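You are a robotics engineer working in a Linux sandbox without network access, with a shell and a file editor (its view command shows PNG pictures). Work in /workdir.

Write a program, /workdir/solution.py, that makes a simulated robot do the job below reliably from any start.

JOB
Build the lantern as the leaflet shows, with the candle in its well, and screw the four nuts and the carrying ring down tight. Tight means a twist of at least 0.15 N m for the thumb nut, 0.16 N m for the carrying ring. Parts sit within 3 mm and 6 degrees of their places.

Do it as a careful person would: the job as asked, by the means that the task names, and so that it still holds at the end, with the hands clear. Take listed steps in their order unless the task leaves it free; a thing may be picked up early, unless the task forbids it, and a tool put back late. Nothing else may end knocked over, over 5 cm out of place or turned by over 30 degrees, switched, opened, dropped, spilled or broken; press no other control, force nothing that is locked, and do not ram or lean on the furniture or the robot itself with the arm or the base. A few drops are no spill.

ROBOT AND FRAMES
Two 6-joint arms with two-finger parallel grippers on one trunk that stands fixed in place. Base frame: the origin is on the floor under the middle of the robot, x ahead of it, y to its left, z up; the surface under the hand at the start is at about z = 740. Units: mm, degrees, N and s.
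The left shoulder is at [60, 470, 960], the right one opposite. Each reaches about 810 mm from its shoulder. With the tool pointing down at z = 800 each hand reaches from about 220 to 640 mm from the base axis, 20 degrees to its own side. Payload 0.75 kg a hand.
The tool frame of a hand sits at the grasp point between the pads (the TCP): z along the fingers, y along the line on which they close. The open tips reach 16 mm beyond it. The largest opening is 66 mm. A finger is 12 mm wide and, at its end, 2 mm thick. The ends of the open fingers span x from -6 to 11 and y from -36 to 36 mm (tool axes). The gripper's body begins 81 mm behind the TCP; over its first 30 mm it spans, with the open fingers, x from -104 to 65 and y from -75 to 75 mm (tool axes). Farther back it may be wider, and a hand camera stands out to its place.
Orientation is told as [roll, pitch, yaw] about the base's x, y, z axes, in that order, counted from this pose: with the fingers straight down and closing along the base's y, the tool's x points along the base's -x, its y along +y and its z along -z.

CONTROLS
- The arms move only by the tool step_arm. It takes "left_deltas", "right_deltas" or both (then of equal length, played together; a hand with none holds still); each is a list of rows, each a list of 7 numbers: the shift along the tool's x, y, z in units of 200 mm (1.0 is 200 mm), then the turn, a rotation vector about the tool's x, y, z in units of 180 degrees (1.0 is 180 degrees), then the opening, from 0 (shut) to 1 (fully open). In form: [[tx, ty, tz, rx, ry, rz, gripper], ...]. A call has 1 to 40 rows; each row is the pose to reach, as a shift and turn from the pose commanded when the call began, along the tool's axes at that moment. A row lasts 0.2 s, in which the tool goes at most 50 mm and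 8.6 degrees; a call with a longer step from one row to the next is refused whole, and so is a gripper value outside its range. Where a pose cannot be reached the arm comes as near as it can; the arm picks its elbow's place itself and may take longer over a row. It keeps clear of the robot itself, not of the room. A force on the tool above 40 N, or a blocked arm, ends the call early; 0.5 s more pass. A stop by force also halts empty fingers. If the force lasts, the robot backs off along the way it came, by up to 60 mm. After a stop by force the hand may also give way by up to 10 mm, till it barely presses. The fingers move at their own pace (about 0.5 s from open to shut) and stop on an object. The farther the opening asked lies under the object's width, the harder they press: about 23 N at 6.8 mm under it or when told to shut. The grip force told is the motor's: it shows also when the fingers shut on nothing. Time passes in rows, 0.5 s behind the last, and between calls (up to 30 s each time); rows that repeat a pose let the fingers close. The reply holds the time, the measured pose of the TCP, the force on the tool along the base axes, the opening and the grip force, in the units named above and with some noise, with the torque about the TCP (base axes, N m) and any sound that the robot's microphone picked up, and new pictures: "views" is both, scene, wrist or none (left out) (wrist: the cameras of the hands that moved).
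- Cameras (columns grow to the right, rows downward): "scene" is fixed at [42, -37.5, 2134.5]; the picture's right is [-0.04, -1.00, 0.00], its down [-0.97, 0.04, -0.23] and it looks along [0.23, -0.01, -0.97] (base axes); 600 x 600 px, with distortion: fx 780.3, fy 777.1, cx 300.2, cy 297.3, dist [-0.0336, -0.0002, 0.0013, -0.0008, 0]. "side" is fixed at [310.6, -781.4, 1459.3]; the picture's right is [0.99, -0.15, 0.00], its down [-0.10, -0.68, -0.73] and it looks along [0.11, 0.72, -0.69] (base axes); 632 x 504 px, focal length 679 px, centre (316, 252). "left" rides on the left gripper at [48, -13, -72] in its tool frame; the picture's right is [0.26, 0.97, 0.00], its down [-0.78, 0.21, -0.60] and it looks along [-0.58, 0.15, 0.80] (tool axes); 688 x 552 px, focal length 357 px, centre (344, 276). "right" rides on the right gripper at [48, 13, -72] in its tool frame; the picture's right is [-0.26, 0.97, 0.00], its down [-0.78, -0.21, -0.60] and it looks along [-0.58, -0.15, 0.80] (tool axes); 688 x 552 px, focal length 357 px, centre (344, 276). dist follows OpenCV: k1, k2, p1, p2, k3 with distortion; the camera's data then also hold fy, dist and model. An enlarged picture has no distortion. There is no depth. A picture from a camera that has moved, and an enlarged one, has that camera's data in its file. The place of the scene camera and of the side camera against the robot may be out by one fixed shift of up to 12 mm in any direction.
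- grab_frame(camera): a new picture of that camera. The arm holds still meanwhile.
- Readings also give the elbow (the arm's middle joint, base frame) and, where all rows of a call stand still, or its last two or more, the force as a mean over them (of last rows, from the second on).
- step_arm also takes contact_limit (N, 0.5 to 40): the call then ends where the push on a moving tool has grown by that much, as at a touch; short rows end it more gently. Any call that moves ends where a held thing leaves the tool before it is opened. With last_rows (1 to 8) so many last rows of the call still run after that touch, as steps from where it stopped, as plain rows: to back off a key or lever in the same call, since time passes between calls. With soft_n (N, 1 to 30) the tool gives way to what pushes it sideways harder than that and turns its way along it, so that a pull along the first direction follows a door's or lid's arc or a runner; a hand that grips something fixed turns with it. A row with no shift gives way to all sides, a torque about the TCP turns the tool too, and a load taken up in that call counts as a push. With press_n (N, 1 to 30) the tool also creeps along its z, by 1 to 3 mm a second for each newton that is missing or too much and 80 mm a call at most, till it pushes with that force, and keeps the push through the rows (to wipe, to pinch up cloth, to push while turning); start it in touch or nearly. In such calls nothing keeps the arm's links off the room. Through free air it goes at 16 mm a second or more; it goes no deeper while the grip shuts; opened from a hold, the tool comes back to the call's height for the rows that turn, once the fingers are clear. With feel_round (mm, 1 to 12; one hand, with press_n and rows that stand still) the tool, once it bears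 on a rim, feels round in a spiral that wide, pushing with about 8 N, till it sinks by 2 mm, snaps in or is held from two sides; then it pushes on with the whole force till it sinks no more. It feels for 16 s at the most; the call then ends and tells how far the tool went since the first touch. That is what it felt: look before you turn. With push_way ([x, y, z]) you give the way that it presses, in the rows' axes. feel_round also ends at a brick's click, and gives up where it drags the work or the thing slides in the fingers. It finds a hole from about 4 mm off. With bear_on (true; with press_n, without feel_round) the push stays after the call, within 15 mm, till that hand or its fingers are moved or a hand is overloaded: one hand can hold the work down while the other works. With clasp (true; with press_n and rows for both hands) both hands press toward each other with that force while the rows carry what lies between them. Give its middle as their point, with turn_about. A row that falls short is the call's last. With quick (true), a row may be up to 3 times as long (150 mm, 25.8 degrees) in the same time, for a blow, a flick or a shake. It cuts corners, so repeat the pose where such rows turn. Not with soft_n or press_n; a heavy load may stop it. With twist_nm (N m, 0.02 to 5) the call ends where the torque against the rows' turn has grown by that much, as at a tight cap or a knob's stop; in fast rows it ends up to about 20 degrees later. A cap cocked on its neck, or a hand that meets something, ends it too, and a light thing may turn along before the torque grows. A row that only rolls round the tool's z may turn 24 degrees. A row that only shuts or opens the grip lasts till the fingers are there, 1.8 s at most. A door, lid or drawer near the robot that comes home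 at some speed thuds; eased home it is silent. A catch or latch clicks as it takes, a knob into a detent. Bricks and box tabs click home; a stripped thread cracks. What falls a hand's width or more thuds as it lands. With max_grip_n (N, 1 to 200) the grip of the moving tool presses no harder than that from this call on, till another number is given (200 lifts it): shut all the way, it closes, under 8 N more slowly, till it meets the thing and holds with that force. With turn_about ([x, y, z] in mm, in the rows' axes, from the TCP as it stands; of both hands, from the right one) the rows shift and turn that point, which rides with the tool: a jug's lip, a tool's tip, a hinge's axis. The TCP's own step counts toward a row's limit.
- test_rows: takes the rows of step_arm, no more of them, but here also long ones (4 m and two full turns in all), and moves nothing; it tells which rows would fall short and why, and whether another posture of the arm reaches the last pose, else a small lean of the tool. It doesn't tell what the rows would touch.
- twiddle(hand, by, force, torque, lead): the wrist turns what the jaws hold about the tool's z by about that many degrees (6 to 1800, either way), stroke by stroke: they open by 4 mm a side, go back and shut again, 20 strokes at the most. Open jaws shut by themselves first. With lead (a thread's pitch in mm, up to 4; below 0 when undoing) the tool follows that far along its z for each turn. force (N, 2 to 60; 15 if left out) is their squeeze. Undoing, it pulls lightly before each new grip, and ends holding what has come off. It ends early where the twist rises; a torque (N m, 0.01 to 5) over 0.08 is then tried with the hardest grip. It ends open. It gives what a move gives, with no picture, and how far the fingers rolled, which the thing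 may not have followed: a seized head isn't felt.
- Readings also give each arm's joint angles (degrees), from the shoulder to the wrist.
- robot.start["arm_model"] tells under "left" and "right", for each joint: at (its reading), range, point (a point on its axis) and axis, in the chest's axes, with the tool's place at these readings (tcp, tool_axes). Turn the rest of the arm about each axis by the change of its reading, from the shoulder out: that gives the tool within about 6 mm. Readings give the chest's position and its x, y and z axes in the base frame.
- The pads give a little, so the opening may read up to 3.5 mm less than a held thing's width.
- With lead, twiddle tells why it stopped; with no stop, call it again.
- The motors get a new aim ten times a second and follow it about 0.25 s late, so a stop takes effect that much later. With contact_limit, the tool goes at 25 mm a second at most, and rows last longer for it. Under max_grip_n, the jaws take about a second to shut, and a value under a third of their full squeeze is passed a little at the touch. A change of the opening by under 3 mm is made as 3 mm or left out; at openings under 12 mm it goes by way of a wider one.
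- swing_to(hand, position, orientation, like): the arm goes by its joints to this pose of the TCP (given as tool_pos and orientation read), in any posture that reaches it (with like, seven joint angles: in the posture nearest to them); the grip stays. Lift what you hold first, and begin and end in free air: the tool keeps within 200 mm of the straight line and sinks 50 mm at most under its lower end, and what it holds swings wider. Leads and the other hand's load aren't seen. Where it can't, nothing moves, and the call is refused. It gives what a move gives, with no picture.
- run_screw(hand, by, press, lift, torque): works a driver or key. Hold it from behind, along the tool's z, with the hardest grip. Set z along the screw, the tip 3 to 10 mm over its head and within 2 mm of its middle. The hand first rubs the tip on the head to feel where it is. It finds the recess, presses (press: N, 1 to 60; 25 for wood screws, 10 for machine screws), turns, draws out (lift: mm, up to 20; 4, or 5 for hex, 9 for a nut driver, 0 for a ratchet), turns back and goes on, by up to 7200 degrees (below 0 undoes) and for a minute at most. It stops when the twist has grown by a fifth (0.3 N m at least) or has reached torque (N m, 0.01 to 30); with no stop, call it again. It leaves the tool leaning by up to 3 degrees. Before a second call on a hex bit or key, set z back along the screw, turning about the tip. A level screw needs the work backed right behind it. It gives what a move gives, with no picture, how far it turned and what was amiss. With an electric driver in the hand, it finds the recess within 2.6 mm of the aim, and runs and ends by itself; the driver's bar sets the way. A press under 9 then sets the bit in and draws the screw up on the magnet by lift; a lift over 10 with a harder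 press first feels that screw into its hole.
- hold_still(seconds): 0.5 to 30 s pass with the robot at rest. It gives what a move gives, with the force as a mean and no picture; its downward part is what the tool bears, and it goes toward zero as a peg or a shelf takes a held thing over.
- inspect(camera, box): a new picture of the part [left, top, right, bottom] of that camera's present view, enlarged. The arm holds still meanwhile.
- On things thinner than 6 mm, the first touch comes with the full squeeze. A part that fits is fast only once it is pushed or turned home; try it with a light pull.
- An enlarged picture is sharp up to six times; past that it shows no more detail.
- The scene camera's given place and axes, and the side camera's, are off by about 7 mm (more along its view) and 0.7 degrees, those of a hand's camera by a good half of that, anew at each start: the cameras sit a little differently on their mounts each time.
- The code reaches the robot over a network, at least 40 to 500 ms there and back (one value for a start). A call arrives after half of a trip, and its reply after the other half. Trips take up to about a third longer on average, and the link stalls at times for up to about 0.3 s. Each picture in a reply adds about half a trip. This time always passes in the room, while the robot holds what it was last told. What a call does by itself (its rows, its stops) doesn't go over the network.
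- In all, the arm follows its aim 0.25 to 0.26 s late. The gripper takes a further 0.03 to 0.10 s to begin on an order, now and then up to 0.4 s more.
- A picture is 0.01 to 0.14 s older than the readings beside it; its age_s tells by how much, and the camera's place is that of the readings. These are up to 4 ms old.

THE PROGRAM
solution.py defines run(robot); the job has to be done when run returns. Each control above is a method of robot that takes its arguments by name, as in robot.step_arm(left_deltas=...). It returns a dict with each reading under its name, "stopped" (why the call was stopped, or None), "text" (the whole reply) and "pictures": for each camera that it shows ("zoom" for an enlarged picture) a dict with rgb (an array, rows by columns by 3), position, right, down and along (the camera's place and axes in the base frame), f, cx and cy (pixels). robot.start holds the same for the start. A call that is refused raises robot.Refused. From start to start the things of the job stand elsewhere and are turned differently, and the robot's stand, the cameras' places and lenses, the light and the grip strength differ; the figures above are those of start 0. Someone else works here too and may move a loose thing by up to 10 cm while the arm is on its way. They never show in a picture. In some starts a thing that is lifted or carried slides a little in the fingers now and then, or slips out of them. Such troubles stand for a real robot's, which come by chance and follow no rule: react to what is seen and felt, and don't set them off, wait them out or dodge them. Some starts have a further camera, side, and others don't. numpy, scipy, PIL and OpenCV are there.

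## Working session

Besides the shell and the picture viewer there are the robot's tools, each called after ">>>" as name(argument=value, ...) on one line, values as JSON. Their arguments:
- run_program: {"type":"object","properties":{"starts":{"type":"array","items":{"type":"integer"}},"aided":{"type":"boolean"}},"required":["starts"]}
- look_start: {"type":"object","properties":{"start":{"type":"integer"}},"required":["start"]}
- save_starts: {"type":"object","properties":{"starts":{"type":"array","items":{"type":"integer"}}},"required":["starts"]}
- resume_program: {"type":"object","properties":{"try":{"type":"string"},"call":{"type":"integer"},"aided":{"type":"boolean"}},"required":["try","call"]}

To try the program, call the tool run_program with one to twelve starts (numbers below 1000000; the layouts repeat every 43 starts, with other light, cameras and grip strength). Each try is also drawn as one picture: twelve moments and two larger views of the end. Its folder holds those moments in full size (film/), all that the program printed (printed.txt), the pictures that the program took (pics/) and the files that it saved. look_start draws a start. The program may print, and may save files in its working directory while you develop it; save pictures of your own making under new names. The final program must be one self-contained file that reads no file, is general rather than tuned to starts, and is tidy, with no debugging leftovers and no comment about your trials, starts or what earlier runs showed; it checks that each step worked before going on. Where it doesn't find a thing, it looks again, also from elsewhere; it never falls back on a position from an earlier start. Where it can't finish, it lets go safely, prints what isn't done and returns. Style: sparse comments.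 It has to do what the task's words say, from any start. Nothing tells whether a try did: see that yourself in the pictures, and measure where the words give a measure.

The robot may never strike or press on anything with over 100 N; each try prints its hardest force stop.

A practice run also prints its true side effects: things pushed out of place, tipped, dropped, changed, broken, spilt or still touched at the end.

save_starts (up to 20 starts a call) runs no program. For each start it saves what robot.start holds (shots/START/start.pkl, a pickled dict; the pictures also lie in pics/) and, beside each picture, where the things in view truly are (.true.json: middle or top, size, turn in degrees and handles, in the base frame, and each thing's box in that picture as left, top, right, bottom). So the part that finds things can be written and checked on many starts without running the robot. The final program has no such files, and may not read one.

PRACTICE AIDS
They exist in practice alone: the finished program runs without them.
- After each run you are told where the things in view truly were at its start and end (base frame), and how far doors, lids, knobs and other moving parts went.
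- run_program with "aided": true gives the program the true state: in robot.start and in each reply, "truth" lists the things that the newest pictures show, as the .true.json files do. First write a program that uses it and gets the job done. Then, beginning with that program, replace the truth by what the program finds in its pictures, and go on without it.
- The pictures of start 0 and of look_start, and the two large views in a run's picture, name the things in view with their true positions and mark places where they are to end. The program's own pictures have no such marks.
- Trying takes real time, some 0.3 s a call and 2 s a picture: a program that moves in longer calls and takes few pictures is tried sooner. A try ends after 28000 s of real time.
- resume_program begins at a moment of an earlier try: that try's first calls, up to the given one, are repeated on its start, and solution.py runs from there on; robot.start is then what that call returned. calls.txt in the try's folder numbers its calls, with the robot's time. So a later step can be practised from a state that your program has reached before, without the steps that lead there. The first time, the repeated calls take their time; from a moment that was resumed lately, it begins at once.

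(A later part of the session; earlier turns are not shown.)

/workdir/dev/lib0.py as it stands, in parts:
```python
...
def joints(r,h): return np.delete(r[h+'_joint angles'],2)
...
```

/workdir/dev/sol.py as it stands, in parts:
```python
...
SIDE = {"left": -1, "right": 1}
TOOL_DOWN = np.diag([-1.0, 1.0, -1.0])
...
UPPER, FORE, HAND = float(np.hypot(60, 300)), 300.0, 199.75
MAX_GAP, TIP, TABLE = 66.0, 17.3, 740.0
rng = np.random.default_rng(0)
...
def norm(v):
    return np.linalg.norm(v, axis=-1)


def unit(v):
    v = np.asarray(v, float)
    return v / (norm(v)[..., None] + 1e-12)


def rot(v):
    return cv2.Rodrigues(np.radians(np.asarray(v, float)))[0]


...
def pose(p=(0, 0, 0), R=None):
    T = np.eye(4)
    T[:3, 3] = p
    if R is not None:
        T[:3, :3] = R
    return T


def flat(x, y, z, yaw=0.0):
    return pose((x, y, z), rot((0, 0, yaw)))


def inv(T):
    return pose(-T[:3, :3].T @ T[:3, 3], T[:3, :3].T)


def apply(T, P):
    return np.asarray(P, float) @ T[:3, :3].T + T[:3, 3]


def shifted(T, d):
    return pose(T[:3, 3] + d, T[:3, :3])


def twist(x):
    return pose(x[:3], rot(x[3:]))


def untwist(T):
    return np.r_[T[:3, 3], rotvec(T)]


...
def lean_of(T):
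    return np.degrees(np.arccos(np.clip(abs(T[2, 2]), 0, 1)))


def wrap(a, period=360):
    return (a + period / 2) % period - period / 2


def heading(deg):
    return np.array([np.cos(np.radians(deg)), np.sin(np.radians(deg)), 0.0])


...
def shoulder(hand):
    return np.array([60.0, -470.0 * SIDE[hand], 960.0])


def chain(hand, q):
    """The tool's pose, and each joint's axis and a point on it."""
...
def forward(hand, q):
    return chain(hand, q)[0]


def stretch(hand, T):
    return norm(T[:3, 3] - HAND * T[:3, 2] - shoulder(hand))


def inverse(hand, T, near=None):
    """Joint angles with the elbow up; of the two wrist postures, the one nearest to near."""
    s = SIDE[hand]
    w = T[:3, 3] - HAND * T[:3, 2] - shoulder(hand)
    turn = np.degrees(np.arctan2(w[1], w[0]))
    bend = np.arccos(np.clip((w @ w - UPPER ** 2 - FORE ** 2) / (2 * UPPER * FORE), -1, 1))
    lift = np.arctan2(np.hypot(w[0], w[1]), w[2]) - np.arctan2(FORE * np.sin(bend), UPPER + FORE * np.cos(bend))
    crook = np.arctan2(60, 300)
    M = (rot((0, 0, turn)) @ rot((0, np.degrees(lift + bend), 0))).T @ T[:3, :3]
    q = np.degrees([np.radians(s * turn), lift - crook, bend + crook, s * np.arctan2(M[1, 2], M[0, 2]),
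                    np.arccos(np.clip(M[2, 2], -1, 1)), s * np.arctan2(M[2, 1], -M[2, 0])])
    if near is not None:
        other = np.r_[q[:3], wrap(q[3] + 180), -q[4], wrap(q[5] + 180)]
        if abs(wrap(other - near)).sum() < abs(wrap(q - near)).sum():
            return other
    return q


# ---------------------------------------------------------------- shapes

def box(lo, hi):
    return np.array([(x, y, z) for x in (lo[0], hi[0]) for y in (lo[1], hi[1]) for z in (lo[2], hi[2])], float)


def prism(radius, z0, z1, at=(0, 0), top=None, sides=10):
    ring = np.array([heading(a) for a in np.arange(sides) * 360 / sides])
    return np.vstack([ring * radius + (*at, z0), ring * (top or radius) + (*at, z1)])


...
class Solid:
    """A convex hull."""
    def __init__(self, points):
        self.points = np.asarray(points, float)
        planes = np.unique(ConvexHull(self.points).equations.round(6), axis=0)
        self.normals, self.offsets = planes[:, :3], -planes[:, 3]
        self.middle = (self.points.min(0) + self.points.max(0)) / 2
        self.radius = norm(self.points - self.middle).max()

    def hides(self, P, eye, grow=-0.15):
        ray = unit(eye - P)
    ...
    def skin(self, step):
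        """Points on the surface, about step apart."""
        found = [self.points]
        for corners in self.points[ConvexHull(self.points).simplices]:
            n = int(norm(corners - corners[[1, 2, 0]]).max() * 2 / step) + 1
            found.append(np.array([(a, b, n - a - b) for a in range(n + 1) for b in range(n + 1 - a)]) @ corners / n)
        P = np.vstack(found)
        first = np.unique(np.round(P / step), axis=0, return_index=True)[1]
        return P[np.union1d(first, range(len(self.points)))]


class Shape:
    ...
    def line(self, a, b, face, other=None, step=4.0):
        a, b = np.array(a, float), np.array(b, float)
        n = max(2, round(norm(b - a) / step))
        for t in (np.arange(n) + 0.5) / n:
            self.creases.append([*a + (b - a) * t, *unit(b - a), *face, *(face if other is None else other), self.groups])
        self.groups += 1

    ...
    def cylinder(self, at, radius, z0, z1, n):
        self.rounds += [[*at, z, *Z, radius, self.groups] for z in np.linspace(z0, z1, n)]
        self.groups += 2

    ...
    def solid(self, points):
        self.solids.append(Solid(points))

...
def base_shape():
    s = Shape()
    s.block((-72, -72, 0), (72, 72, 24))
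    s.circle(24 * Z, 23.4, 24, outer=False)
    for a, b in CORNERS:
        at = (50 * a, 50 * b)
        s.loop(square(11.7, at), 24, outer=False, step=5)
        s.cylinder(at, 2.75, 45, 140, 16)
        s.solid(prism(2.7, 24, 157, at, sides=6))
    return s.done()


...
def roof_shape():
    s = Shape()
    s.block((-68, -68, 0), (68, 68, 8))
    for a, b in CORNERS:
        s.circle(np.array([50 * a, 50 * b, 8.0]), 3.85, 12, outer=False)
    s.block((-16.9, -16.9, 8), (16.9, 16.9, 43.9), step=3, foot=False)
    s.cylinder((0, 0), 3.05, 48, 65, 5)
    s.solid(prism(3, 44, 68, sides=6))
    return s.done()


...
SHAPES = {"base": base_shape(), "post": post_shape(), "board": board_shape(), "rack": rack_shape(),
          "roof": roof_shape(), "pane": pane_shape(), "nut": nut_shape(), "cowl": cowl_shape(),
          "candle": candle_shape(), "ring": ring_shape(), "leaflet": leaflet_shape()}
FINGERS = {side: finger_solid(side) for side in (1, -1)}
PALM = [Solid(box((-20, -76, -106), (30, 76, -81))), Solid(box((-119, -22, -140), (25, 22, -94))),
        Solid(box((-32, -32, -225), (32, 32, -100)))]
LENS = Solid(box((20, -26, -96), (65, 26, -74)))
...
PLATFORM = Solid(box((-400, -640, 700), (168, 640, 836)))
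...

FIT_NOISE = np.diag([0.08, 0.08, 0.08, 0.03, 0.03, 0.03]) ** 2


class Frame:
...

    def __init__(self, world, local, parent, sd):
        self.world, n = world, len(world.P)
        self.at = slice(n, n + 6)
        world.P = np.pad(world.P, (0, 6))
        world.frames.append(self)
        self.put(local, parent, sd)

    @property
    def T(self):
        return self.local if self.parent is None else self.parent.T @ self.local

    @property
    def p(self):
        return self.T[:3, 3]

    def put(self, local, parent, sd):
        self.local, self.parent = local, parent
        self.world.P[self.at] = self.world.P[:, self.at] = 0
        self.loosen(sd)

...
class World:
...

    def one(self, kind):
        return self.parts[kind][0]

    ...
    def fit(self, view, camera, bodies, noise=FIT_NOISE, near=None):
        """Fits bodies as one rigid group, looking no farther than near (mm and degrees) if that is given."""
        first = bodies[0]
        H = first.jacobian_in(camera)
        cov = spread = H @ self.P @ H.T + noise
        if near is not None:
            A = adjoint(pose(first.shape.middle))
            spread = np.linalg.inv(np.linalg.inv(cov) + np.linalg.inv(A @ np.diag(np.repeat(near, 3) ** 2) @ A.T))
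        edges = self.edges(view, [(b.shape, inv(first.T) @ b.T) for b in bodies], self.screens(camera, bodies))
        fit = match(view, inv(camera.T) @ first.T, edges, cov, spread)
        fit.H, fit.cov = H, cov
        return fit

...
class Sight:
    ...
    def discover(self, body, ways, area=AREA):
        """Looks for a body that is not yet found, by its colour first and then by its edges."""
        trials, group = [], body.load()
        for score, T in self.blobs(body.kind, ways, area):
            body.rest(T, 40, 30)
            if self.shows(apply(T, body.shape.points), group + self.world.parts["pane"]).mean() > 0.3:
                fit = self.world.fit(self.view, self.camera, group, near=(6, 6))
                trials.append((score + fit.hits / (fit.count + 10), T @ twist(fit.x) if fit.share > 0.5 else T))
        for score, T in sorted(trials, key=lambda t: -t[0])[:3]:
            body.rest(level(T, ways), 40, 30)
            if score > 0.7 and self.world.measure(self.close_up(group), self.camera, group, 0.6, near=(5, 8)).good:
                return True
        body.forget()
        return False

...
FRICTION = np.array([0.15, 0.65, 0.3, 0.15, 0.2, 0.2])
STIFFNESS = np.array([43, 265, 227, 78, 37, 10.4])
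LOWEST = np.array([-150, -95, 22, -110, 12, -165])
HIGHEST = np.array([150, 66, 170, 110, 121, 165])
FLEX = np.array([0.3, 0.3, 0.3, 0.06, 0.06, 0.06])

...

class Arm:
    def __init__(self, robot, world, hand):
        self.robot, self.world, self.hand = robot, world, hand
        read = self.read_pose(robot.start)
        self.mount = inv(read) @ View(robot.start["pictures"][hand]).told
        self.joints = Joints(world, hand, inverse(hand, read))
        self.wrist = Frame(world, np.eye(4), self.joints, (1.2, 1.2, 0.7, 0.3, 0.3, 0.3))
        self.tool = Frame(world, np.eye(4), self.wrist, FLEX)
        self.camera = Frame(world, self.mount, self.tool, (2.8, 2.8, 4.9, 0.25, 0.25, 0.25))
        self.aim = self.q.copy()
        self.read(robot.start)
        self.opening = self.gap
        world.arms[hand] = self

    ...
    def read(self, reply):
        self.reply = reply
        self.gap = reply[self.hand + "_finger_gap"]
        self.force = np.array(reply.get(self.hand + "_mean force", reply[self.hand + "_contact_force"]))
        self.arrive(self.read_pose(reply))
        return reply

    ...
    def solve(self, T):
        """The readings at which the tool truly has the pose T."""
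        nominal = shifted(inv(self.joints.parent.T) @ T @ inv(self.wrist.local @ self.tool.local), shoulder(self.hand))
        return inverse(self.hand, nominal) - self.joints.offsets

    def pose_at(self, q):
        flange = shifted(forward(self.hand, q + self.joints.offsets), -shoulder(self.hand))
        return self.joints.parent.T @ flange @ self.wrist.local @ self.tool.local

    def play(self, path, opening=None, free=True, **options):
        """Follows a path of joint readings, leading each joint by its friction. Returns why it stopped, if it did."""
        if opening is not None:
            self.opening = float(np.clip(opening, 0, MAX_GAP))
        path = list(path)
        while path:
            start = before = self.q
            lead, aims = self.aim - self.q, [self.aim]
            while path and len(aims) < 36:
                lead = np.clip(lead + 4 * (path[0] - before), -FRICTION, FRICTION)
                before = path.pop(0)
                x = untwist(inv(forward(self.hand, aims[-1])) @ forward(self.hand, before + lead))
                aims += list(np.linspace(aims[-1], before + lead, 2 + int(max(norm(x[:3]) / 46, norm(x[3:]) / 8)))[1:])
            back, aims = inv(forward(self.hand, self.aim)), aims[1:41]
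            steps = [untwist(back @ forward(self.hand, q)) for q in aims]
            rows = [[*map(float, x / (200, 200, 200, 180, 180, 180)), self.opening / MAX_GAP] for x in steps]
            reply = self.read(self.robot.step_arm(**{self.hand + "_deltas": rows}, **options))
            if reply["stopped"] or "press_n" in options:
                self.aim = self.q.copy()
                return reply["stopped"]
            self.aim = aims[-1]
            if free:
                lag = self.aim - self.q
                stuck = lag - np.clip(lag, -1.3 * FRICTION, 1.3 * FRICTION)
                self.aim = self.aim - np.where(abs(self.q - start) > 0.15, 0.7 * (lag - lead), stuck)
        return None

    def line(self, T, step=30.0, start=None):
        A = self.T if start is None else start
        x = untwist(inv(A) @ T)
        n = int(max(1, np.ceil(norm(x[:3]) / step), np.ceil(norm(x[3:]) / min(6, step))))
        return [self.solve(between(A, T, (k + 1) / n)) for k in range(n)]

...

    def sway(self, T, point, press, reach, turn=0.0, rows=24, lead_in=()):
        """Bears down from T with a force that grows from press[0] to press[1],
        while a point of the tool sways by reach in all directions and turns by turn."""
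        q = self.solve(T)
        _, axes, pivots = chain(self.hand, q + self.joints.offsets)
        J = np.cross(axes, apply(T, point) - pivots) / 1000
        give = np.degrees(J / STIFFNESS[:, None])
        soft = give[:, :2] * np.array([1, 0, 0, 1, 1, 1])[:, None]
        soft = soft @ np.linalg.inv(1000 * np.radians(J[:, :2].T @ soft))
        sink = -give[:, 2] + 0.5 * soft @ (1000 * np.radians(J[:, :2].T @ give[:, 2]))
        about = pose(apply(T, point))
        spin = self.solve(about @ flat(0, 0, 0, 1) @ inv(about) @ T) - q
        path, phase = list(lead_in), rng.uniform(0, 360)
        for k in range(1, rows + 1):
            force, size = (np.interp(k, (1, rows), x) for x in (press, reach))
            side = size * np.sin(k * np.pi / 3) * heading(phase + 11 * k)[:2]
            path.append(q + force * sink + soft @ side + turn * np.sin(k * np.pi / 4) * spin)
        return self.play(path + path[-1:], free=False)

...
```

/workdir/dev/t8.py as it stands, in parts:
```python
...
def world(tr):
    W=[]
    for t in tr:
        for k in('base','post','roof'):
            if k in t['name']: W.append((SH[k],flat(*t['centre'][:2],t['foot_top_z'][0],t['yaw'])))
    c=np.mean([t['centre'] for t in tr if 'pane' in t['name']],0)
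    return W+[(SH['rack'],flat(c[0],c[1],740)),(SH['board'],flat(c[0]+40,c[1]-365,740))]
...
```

```bash
cd /workdir; python3 - <<'E'
p='dev/src/10_geom.py'; s=open(p).read()
a=s.index("def stretch(hand, T):")
s=s[:a]+'''def inverse(hand, T, near=None):
    """Joint angles for one pose or many, with the elbow up; near chooses between the two wrist postures."""
    s = SIDE[hand]
    w = T[..., :3, 3] - HAND * T[..., :3, 2] - shoulder(hand)
    turn = np.arctan2(w[..., 1], w[..., 0])
    bend = np.arccos(np.clip((norm(w) ** 2 - UPPER ** 2 - FORE ** 2) / (2 * UPPER * FORE), -1, 1))
    lift = np.arctan2(norm(w[..., :2]), w[..., 2]) - np.arctan2(FORE * np.sin(bend), UPPER + FORE * np.cos(bend))
    across = np.stack([-np.sin(turn), np.cos(turn), 0 * turn], -1)
    along = np.stack([np.cos(turn) * np.sin(lift + bend), np.sin(turn) * np.sin(lift + bend), np.cos(lift + bend)], -1)
    M = np.stack([np.cross(across, along), across, along], -2) @ T[..., :3, :3]
    crook = np.arctan2(60, 300)
    q = np.degrees(np.stack([s * turn, lift - crook, bend + crook, s * np.arctan2(M[..., 1, 2], M[..., 0, 2]),
                             np.arccos(np.clip(M[..., 2, 2], -1, 1)), s * np.arctan2(M[..., 2, 1], -M[..., 2, 0])], -1))
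    if near is not None:
        other = np.r_[q[:3], wrap(q[3] + 180), -q[4], wrap(q[5] + 180)]
        if abs(wrap(other - near)).sum() < abs(wrap(q - near)).sum():
            return other
    return q
'''
s=s.replace('''def shifted(T, d):
    return pose(T[:3, 3] + d, T[:3, :3])
''','''def shifted(T, d):
    return pose(d) @ T
''').replace("return np.degrees(np.arccos(np.clip(abs(T[2, 2]), 0, 1)))","return np.degrees(np.arccos(np.clip(T[..., 2, 2], -1, 1)))")
s=s.replace('''def twist(x):''','''def turned(T, turn, about):
    return pose(about) @ pose(R=rot(turn)) @ pose(-np.asarray(about)) @ T


def twist(x):''')
open(p,'w').write(s)

p='dev/src/20_shapes.py'; s=open(p).read()
s=s.replace('''            found.append(np.array([(a, b, n - a - b) for a in range(n + 1) for b in range(n + 1 - a)]) @ corners / n)
''','''            a, b = np.tril_indices(n + 1)
            found.append(np.stack([n - a, a - b, b], 1) @ corners / n)
''').replace("n = int(norm(corners - corners[[1, 2, 0]]).max() * 2 / step) + 1","n = int(norm(corners - corners[[1, 2, 0]]).max() * 1.3 / step) + 1")
s=s.replace('''        first = np.unique(np.round(P / step), axis=0, return_index=True)[1]
''','''        first = np.unique(np.round(P / step) @ (1, 1e3, 1e6), return_index=True)[1]
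''')
s=s.replace('''        self.middle = (self.points.min(0) + self.points.max(0)) / 2
        return self
''','''        self.middle = (self.points.min(0) + self.points.max(0)) / 2
        self.skin, self.hull = (np.vstack([s.skin(step) for s in self.solids]) for step in (3, 16))
        return self
''')
s=s.replace('''        s.cylinder(at, 2.75, 45, 140, 16)
''','''        s.cylinder(at, 2.75, 45, 140, 16)
        s.cylinder(at, 2.9, 149, 153, 3)
''')
s=s.replace('''    s.cylinder((0, 0), 3.05, 48, 65, 5)
''','''    s.solid(np.vstack([box((-34, -34, 7), (34, 34, 8)), box((-16, -16, 8), (16, 16, 17))]))
    s.cylinder((0, 0), 3.05, 48, 65, 6)
''')
open(p,'w').write(s)

p='dev/src/45_find.py'; s=open(p).read()
s=s.replace('''self.camera, group, 0.6, near=(5, 8)).good:
''','''self.camera, group, 0.6,
                                                  noise=ROUGH_NOISE, near=(5, 8)).good:
''').replace("self.camera, group, near=(6, 6))","self.camera, group, ROUGH_NOISE, (6, 6))")
open(p,'w').write(s)
p='dev/src/40_world.py'; s=open(p).read()
s=s.replace("0.03, 0.03, 0.03]) ** 2\n","0.03, 0.03, 0.03]) ** 2\nROUGH_NOISE = np.diag([1, 1, 2, 0.4, 0.4, 0.3]) ** 2\n",1)
s=s.replace('''            spread = np.linalg.inv(np.linalg.inv(cov) + np.linalg.inv(A @ np.diag(np.repeat(near, 3) ** 2) @ A.T))''','''            spread = np.linalg.inv(np.linalg.inv(cov) + np.linalg.inv(A @ np.diag(np.repeat(near, 3) ** 2.0) @ A.T))''')
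open(p,'w').write(s)

p='dev/src/50_arm.py'; s=open(p).read()
s=s.replace("LOWEST = np.array([-150, -95, 22, -110, 12, -165])","LOWEST = np.array([-150, -95, 25, -110, 12, -165])")
s=s.replace('''FLEX = np''','''PARKED = np.array([-70.0, -35, 110, 0, 95, -50])
FLEX = np''')
a=s.index("    def play(self, path"); b=s.index("    def line(self, T")
s=s[:a]+'''    def strain(self, T):
        """How awkward each of the poses T is; infinite where the arm cannot take it."""
        q = self.solve(T)
        cost = ((np.maximum(60 - q[..., 2], 0) / 20) ** 2 + (q[..., 3] / 70) ** 2 + ((180 - lean_of(T)) / 28) ** 2
                + (np.maximum(35 - q[..., 4], 0) / 15) ** 2 + (np.maximum(abs(q[..., 5]) - 110, 0) / 35) ** 2)
        return np.where(((q > LOWEST) & (q < HIGHEST)).all(-1), cost, np.inf)

    def play(self, path, **options):
        return play({self: path}, **options)

    def rows(self, aims):
        back = inv(forward(self.hand, self.aim))
        return [[*map(float, untwist(back @ forward(self.hand, q)) / (200, 200, 200, 180, 180, 180)),
                 self.opening / MAX_GAP] for q in aims]

'''+s[b:]
s=s.replace('''class Arm:''','''def play(paths, free=True, turn=8.0, **options):
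    """Takes arms along paths of joint readings, leading each joint by its friction. Returns why they stopped, if so."""
    arms = list(paths)
    count = max(map(len, paths.values()))
    todo = [np.array([paths[arm][min(k, len(paths[arm]) - 1)] for arm in arms]) for k in range(count)]
    while todo:
        start = before = np.array([arm.q for arm in arms])
        aims = [np.array([arm.aim for arm in arms])]
        lead = aims[0] - start
        while todo and len(aims) < 36:
            lead = np.clip(lead + 4 * (todo[0] - before), -FRICTION, FRICTION)
            before = todo.pop(0)
            x = np.array([untwist(inv(forward(arm.hand, a)) @ forward(arm.hand, b))
                          for arm, a, b in zip(arms, aims[-1], before + lead)])
            pieces = 1 + int(max(norm(x[:, :3]).max() / 46, norm(x[:, 3:]).max() / turn))
            aims += list(np.linspace(aims[-1], before + lead, pieces + 1)[1:])
        aims = np.array(aims[1:41])
        reply = arms[0].robot.step_arm(**{arm.hand + "_deltas": arm.rows(aims[:, k]) for k, arm in enumerate(arms)}, **options)
        for k, arm in enumerate(arms):
            arm.read(reply)
            arm.aim = arm.q.copy() if reply["stopped"] else aims[-1, k]
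            if free and not reply["stopped"]:
                lag = arm.aim - arm.q
                stuck = lag - np.clip(lag, -1.3 * FRICTION, 1.3 * FRICTION)
                arm.aim = arm.aim - np.where(abs(arm.q - start[k]) > 0.15, 0.7 * (lag - lead[k]), stuck)
        if reply["stopped"]:
            return reply["stopped"]
    return None


class Arm:''')
a=s.index("    def sway(self")
s=s[:a]+'''    def sway(self, T, point, press, reach, turn=(0, 0), rows=12, lead_in=()):
        """Bears down from T with a force that grows from press[0] to press[1], while a point of the tool
        sways by reach in all directions, rocks by turn[0] and twists by turn[1]."""
        q, at = self.solve(T), apply(T, point)
        _, axes, pivots = chain(self.hand, q + self.joints.offsets)
        J = np.cross(axes, at - pivots) / 1000
        give = np.degrees(J / STIFFNESS[:, None])
        soft = give[:, :2] * np.array([1, 0, 0, 1, 1, 1])[:, None]
        soft = soft @ np.linalg.inv(1000 * np.radians(J[:, :2].T @ soft))
        sink = -give[:, 2] + 0.5 * soft @ (1000 * np.radians(J[:, :2].T @ give[:, 2]))
        spin = np.array([self.solve(turned(T, axis, at)) - q for axis in (X, Y, Z)]).T
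        path, phase = list(lead_in), rng.uniform(0, 360)
        for k in range(1, rows + 1):
            force, size = (np.interp(k, (1, rows), x) for x in (press, reach))
            side = np.sin(k * np.pi / 3) * heading(phase + 11 * k)
            angles = turn[0] * np.cross(side, Z) + turn[1] * np.sin(k * np.pi / 4) * Z
            path.append(q + force * sink + soft @ (size * side[:2]) + spin @ angles)
        return self.play(path + path[-1:], free=False)

    def grip(self, opening):
        self.opening = opening
        self.read(self.robot.step_arm(**{self.hand + "_deltas": self.rows([self.aim] * 2)}))
'''
s=s.replace("        self.opening = self.gap\n","        self.opening = MAX_GAP\n")
open(p,'w').write(s)
E
cat > dev/src/60_plan.py <<'E'


# ---------------------------------------------------------------- planning

FINGER_SKIN = {side: solid.skin(5) for side, solid in FINGERS.items()}
PALM_SKIN = np.vstack([solid.skin(14) for solid in PALM + [LENS]])
LANTERN = np.vstack([Solid(box((-72, -72, 0), (72, 72, 158))).skin(4), Solid(prism(28, 150, 210)).skin(4)])
PAD = np.array([2.0, 0, TIP - 2])


def hand_points(gap):
    return np.vstack([P + side * gap / 2 * Y for side, P in FINGER_SKIN.items()] + [PALM_SKIN])


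class Relief:
    """The heights of all that stands on the table, widened by a margin."""
    CELL, ORIGIN, SIZE = 2.0, np.array([-300, -1100]), (700, 1100)

    def __init__(self, world, but=(), site=None):
        P = [apply(b.T, b.shape.skin) for b in world.bodies if b not in but and b.parent not in world.tools]
        P = np.vstack(P + ([] if site is None else [apply(site, LANTERN)]))
        self.plain, self.widened, self.world = np.full(self.SIZE, TABLE, np.float32), {}, world
        (x0, x1), (y0, y1) = self.cells(PLATFORM.points[[0, -1]])
        self.plain[x0:x1, y0:y1] = PLATFORM.points[-1, 2]
        np.maximum.at(self.plain, self.cells(P), P[:, 2])

    def cells(self, P):
        at = np.clip((P[..., :2] - self.ORIGIN) / self.CELL, 0, np.array(self.SIZE) - 1).astype(int)
        return at[..., 0], at[..., 1]

    def height(self, P, margin):
        if margin not in self.widened:
            size = 2 * int(round(margin / self.CELL)) + 1
            self.widened[margin] = cv2.dilate(self.plain, cv2.getStructuringElement(cv2.MORPH_ELLIPSE, (size, size)))
        return self.widened[margin][self.cells(P)]

    def room(self, P, margin):
        return (P[..., 2] - self.height(P, margin)).min(-1)

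    def crowding(self, T, gap):
        """How tight it is for a hand at T; infinite if it would touch something."""
        P = apply(T, hand_points(gap))
        P[-len(PALM_SKIN):, 2] -= 4
        if self.room(P, 4) < 0.2:
            return np.inf
        return 2.0 * (self.room(P, 8) < 0.2) + 0.7 * (self.room(P, 16) < 0.2)


class Grasps:
    """Ways to hold a part: the tool's pose in its frame to take it, and once the pads have squared it."""

    def __init__(self, width, yaws, tilts, spots, skews=(0,), clearance=9):
        self.width, self.opening = width, min(width + 2 * clearance, MAX_GAP)
        taken, held, costs = [], [], []
        for spot, cost in spots:
            for yaw in yaws:
                for tilt in tilts:
                    for skew_by in skews:
                        G = pose(R=rot(tilt * Y) @ TOOL_DOWN) @ pose(-PAD)
                        taken.append(flat(*spot, yaw + skew_by) @ G)
                        held.append(flat(*spot, yaw) @ G)
                        costs.append(cost + abs(skew_by))
        self.taken, self.held, self.costs = map(np.array, (taken, held, costs))


def both_ways(*tilts):
    return [0] + [sign * t for t in tilts for sign in (1, -1)]


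ROUND, SQUARE = range(0, 360, 15), range(0, 360, 90)
STEEP, FLAT = both_ways(12, 24, 35, 45), both_ways(45, 55, 65, 90, 106)[1:]
GRASPS = {
    "post": Grasps(22, SQUARE, STEEP, [((0, 0, 62), 0), ((0, 0, 78), 0.5), ((0, 0, 95), 1.5), ((0, 0, 106), 3)]),
    "pane": Grasps(3, (0, 180), STEEP + [55, -55], [((0, 0, 78), 0), ((0, 0, 92), 0.4), ((0, 0, 102), 1)]
                   + [((x, 0, 102), 5) for x in (-22, 22)], (0, 8, -8, 15, -15), 11),
    "candle": Grasps(44, ROUND, STEEP, [((0, 0, 42), 0), ((0, 0, 51), 0.7)], clearance=8),
    "roof": Grasps(34, SQUARE, STEEP, [((0, 0, 27), 0), ((0, 0, 33), 1)]),
    "cowl": Grasps(54, ROUND, STEEP, [((0, 0, 3.6), 0), ((0, 0, 5.2), 0.3), ((0, 0, 7), 1.5)]),
    "nut": Grasps(20.5, ROUND, STEEP, [((0, 0, 4.5), 0), ((0, 0, 7.5), 0.5)]),
    "ring": Grasps(24, (0, 180), STEEP, [((0, 0, 4), 0), ((0, 0, 7), 0.5)]),
    "base": Grasps(5.5, ROUND, STEEP, [((0, 0, 128), 0)], clearance=11),
}
LYING_GRASPS = {
    "post": Grasps(22, (90, 270), FLAT, [((0, 0, 75), 0), ((0, 0, 100), 1)]),
    "candle": Grasps(44, (90, 270), FLAT, [((0, 0, 40), 0)], clearance=8),
    "ring": Grasps(36, (90, 270), FLAT, [((0, 0, 27), 0), ((0, 1.5, 27.5), 0.5)]),
}


class Move:
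    """One way to take a part to a pose."""

    def __init__(self, cost, arm, grasps, k, target):
        self.cost, self.arm, self.target = cost, arm, target
        self.taken, self.held, self.width, self.opening = grasps.taken[k], grasps.held[k], grasps.width, grasps.opening


def standoff(body, T, tool):
    """How far above its grasp the hand is clear of a body at T."""
    return max(30.0, apply(T, body.shape.points)[:, 2].max() + 14 - apply(tool, TIP * Z)[..., 2])


def plan_move(arms, body, T, targets, rise, before, after, upright=False):
    """The best way to take a body from T to one of the targets, arriving from rise mm above it."""
    grasps = GRASPS[body.kind] if lean_of(T) < 30 or body.kind == "nut" else LYING_GRASPS.get(body.kind)
    if grasps is None:
        return None
    targets, options = np.array(targets), []
    lift = max(30.0, 125.0 * (body.kind == "pane"), apply(T, body.shape.points)[:, 2].max() - T[2, 3] - 50)
    for arm in arms:
        picks = T @ grasps.taken
        costs = grasps.costs + arm.strain(picks) + 0.3 * arm.strain(shifted(picks, min(lift, 60) * Z))
        costs[(abs(picks[:, 2, 1]) > 0.15) | (lean_of(picks) < (179 if upright else 120))] = np.inf
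        ks = np.flatnonzero(np.isfinite(costs))
        puts = targets[None] @ grasps.held[ks, None]
        roll = abs(arm.solve(puts)[..., 5] - arm.solve(picks[ks])[:, None, 5])
        costs = costs[ks, None] + 0.5 * (arm.strain(puts) + arm.strain(shifted(puts, rise * Z))) + roll / 150
        costs += 0.5 * (arm.q[0] < -30)
        options += [(costs[i, j], arm, ks[i], j) for i, j in np.argwhere(np.isfinite(costs))]
    best, tight = None, {}
    for cost, arm, k, j in sorted(options, key=lambda o: o[0]):
        if (best and cost >= best.cost) or len(tight) > 900:
            break
        if k not in tight:
            tight[k] = before.crowding(T @ grasps.taken[k], grasps.opening)
        if np.isfinite(tight[k]):
            tight[k, j] = after.crowding(targets[j] @ grasps.held[k], grasps.width + 8)
            if cost + tight[k] + tight[k, j] < (best.cost if best else np.inf):
                best = Move(cost + tight[k] + tight[k, j], arm, grasps, k, targets[j])
    return best


def raised(arm, T, z):
    """Joint angles for T lifted to z, drawn in toward the shoulder where that is out of reach."""
    T = shifted(T, max(z - T[2, 3], 0) * Z)
    w = apply(T, -HAND * Z) - shoulder(arm.hand)
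    spare = np.sqrt(max(597 ** 2 - w[2] ** 2, 1)) - norm(w[:2])
    return np.clip(arm.solve(shifted(T, min(spare, 0) * unit(w * (1, 1, 0)))), LOWEST, HIGHEST)


def route(arm, q, relief, floor=0):
    """The corners of a way to the joint angles q that clears the table's things."""
    load = [apply(b.local, b.shape.hull) for b in arm.world.bodies if b.parent is arm.tool]
    P = np.vstack([hand_points(max(arm.gap, arm.opening))[::3]] + load)

    def room(q):
        return relief.room(apply(arm.pose_at(q), P), 16)

    start, end = arm.T, arm.pose_at(q)
    best = None
    for z in range(int(max(min(start[2, 3], end[2, 3]), floor)), 1240, 25):
        tops = [raised(arm, T, z) if T[2, 3] < z else at for T, at in ((start, arm.q), (end, q))]
        count = int(max(norm(start[:3, 3] - end[:3, 3]) / 18, abs(tops[0] - tops[1]).max() / 7)) + 2
        least = min(room(at) for at in np.linspace(*tops, count))
        if best is None or least > best[0]:
            best = least, tops + [q]
        if least > (14 if count < 5 else 24):
            break
    return best[1]
E
python3 - <<'E'
p='/workdir/dev/src/40_world.py'; s=open(p).read()
s=s.replace('''    def one(self, kind):''','''    @property
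    def tools(self):
        return [arm.tool for arm in self.arms.values()]

    def one(self, kind):''')
open(p,'w').write(s)
E
bash dev/build.sh; cd dev; time python3 -c "
import sol
print({k:len(s.skin) for k,s in sol.SHAPES.items()},len(sol.hand_points(10)))"
```

```text
{'base': 7054, 'post': 1410, 'board': 3682, 'rack': 6474, 'roof': 6980, 'pane': 1135, 'nut': 160, 'cowl': 667, 'candle': 1432, 'ring': 485, 'leaflet': 31470} 1452
real	0m0.840s
user	0m0.941s
sys	0m0.105s
```

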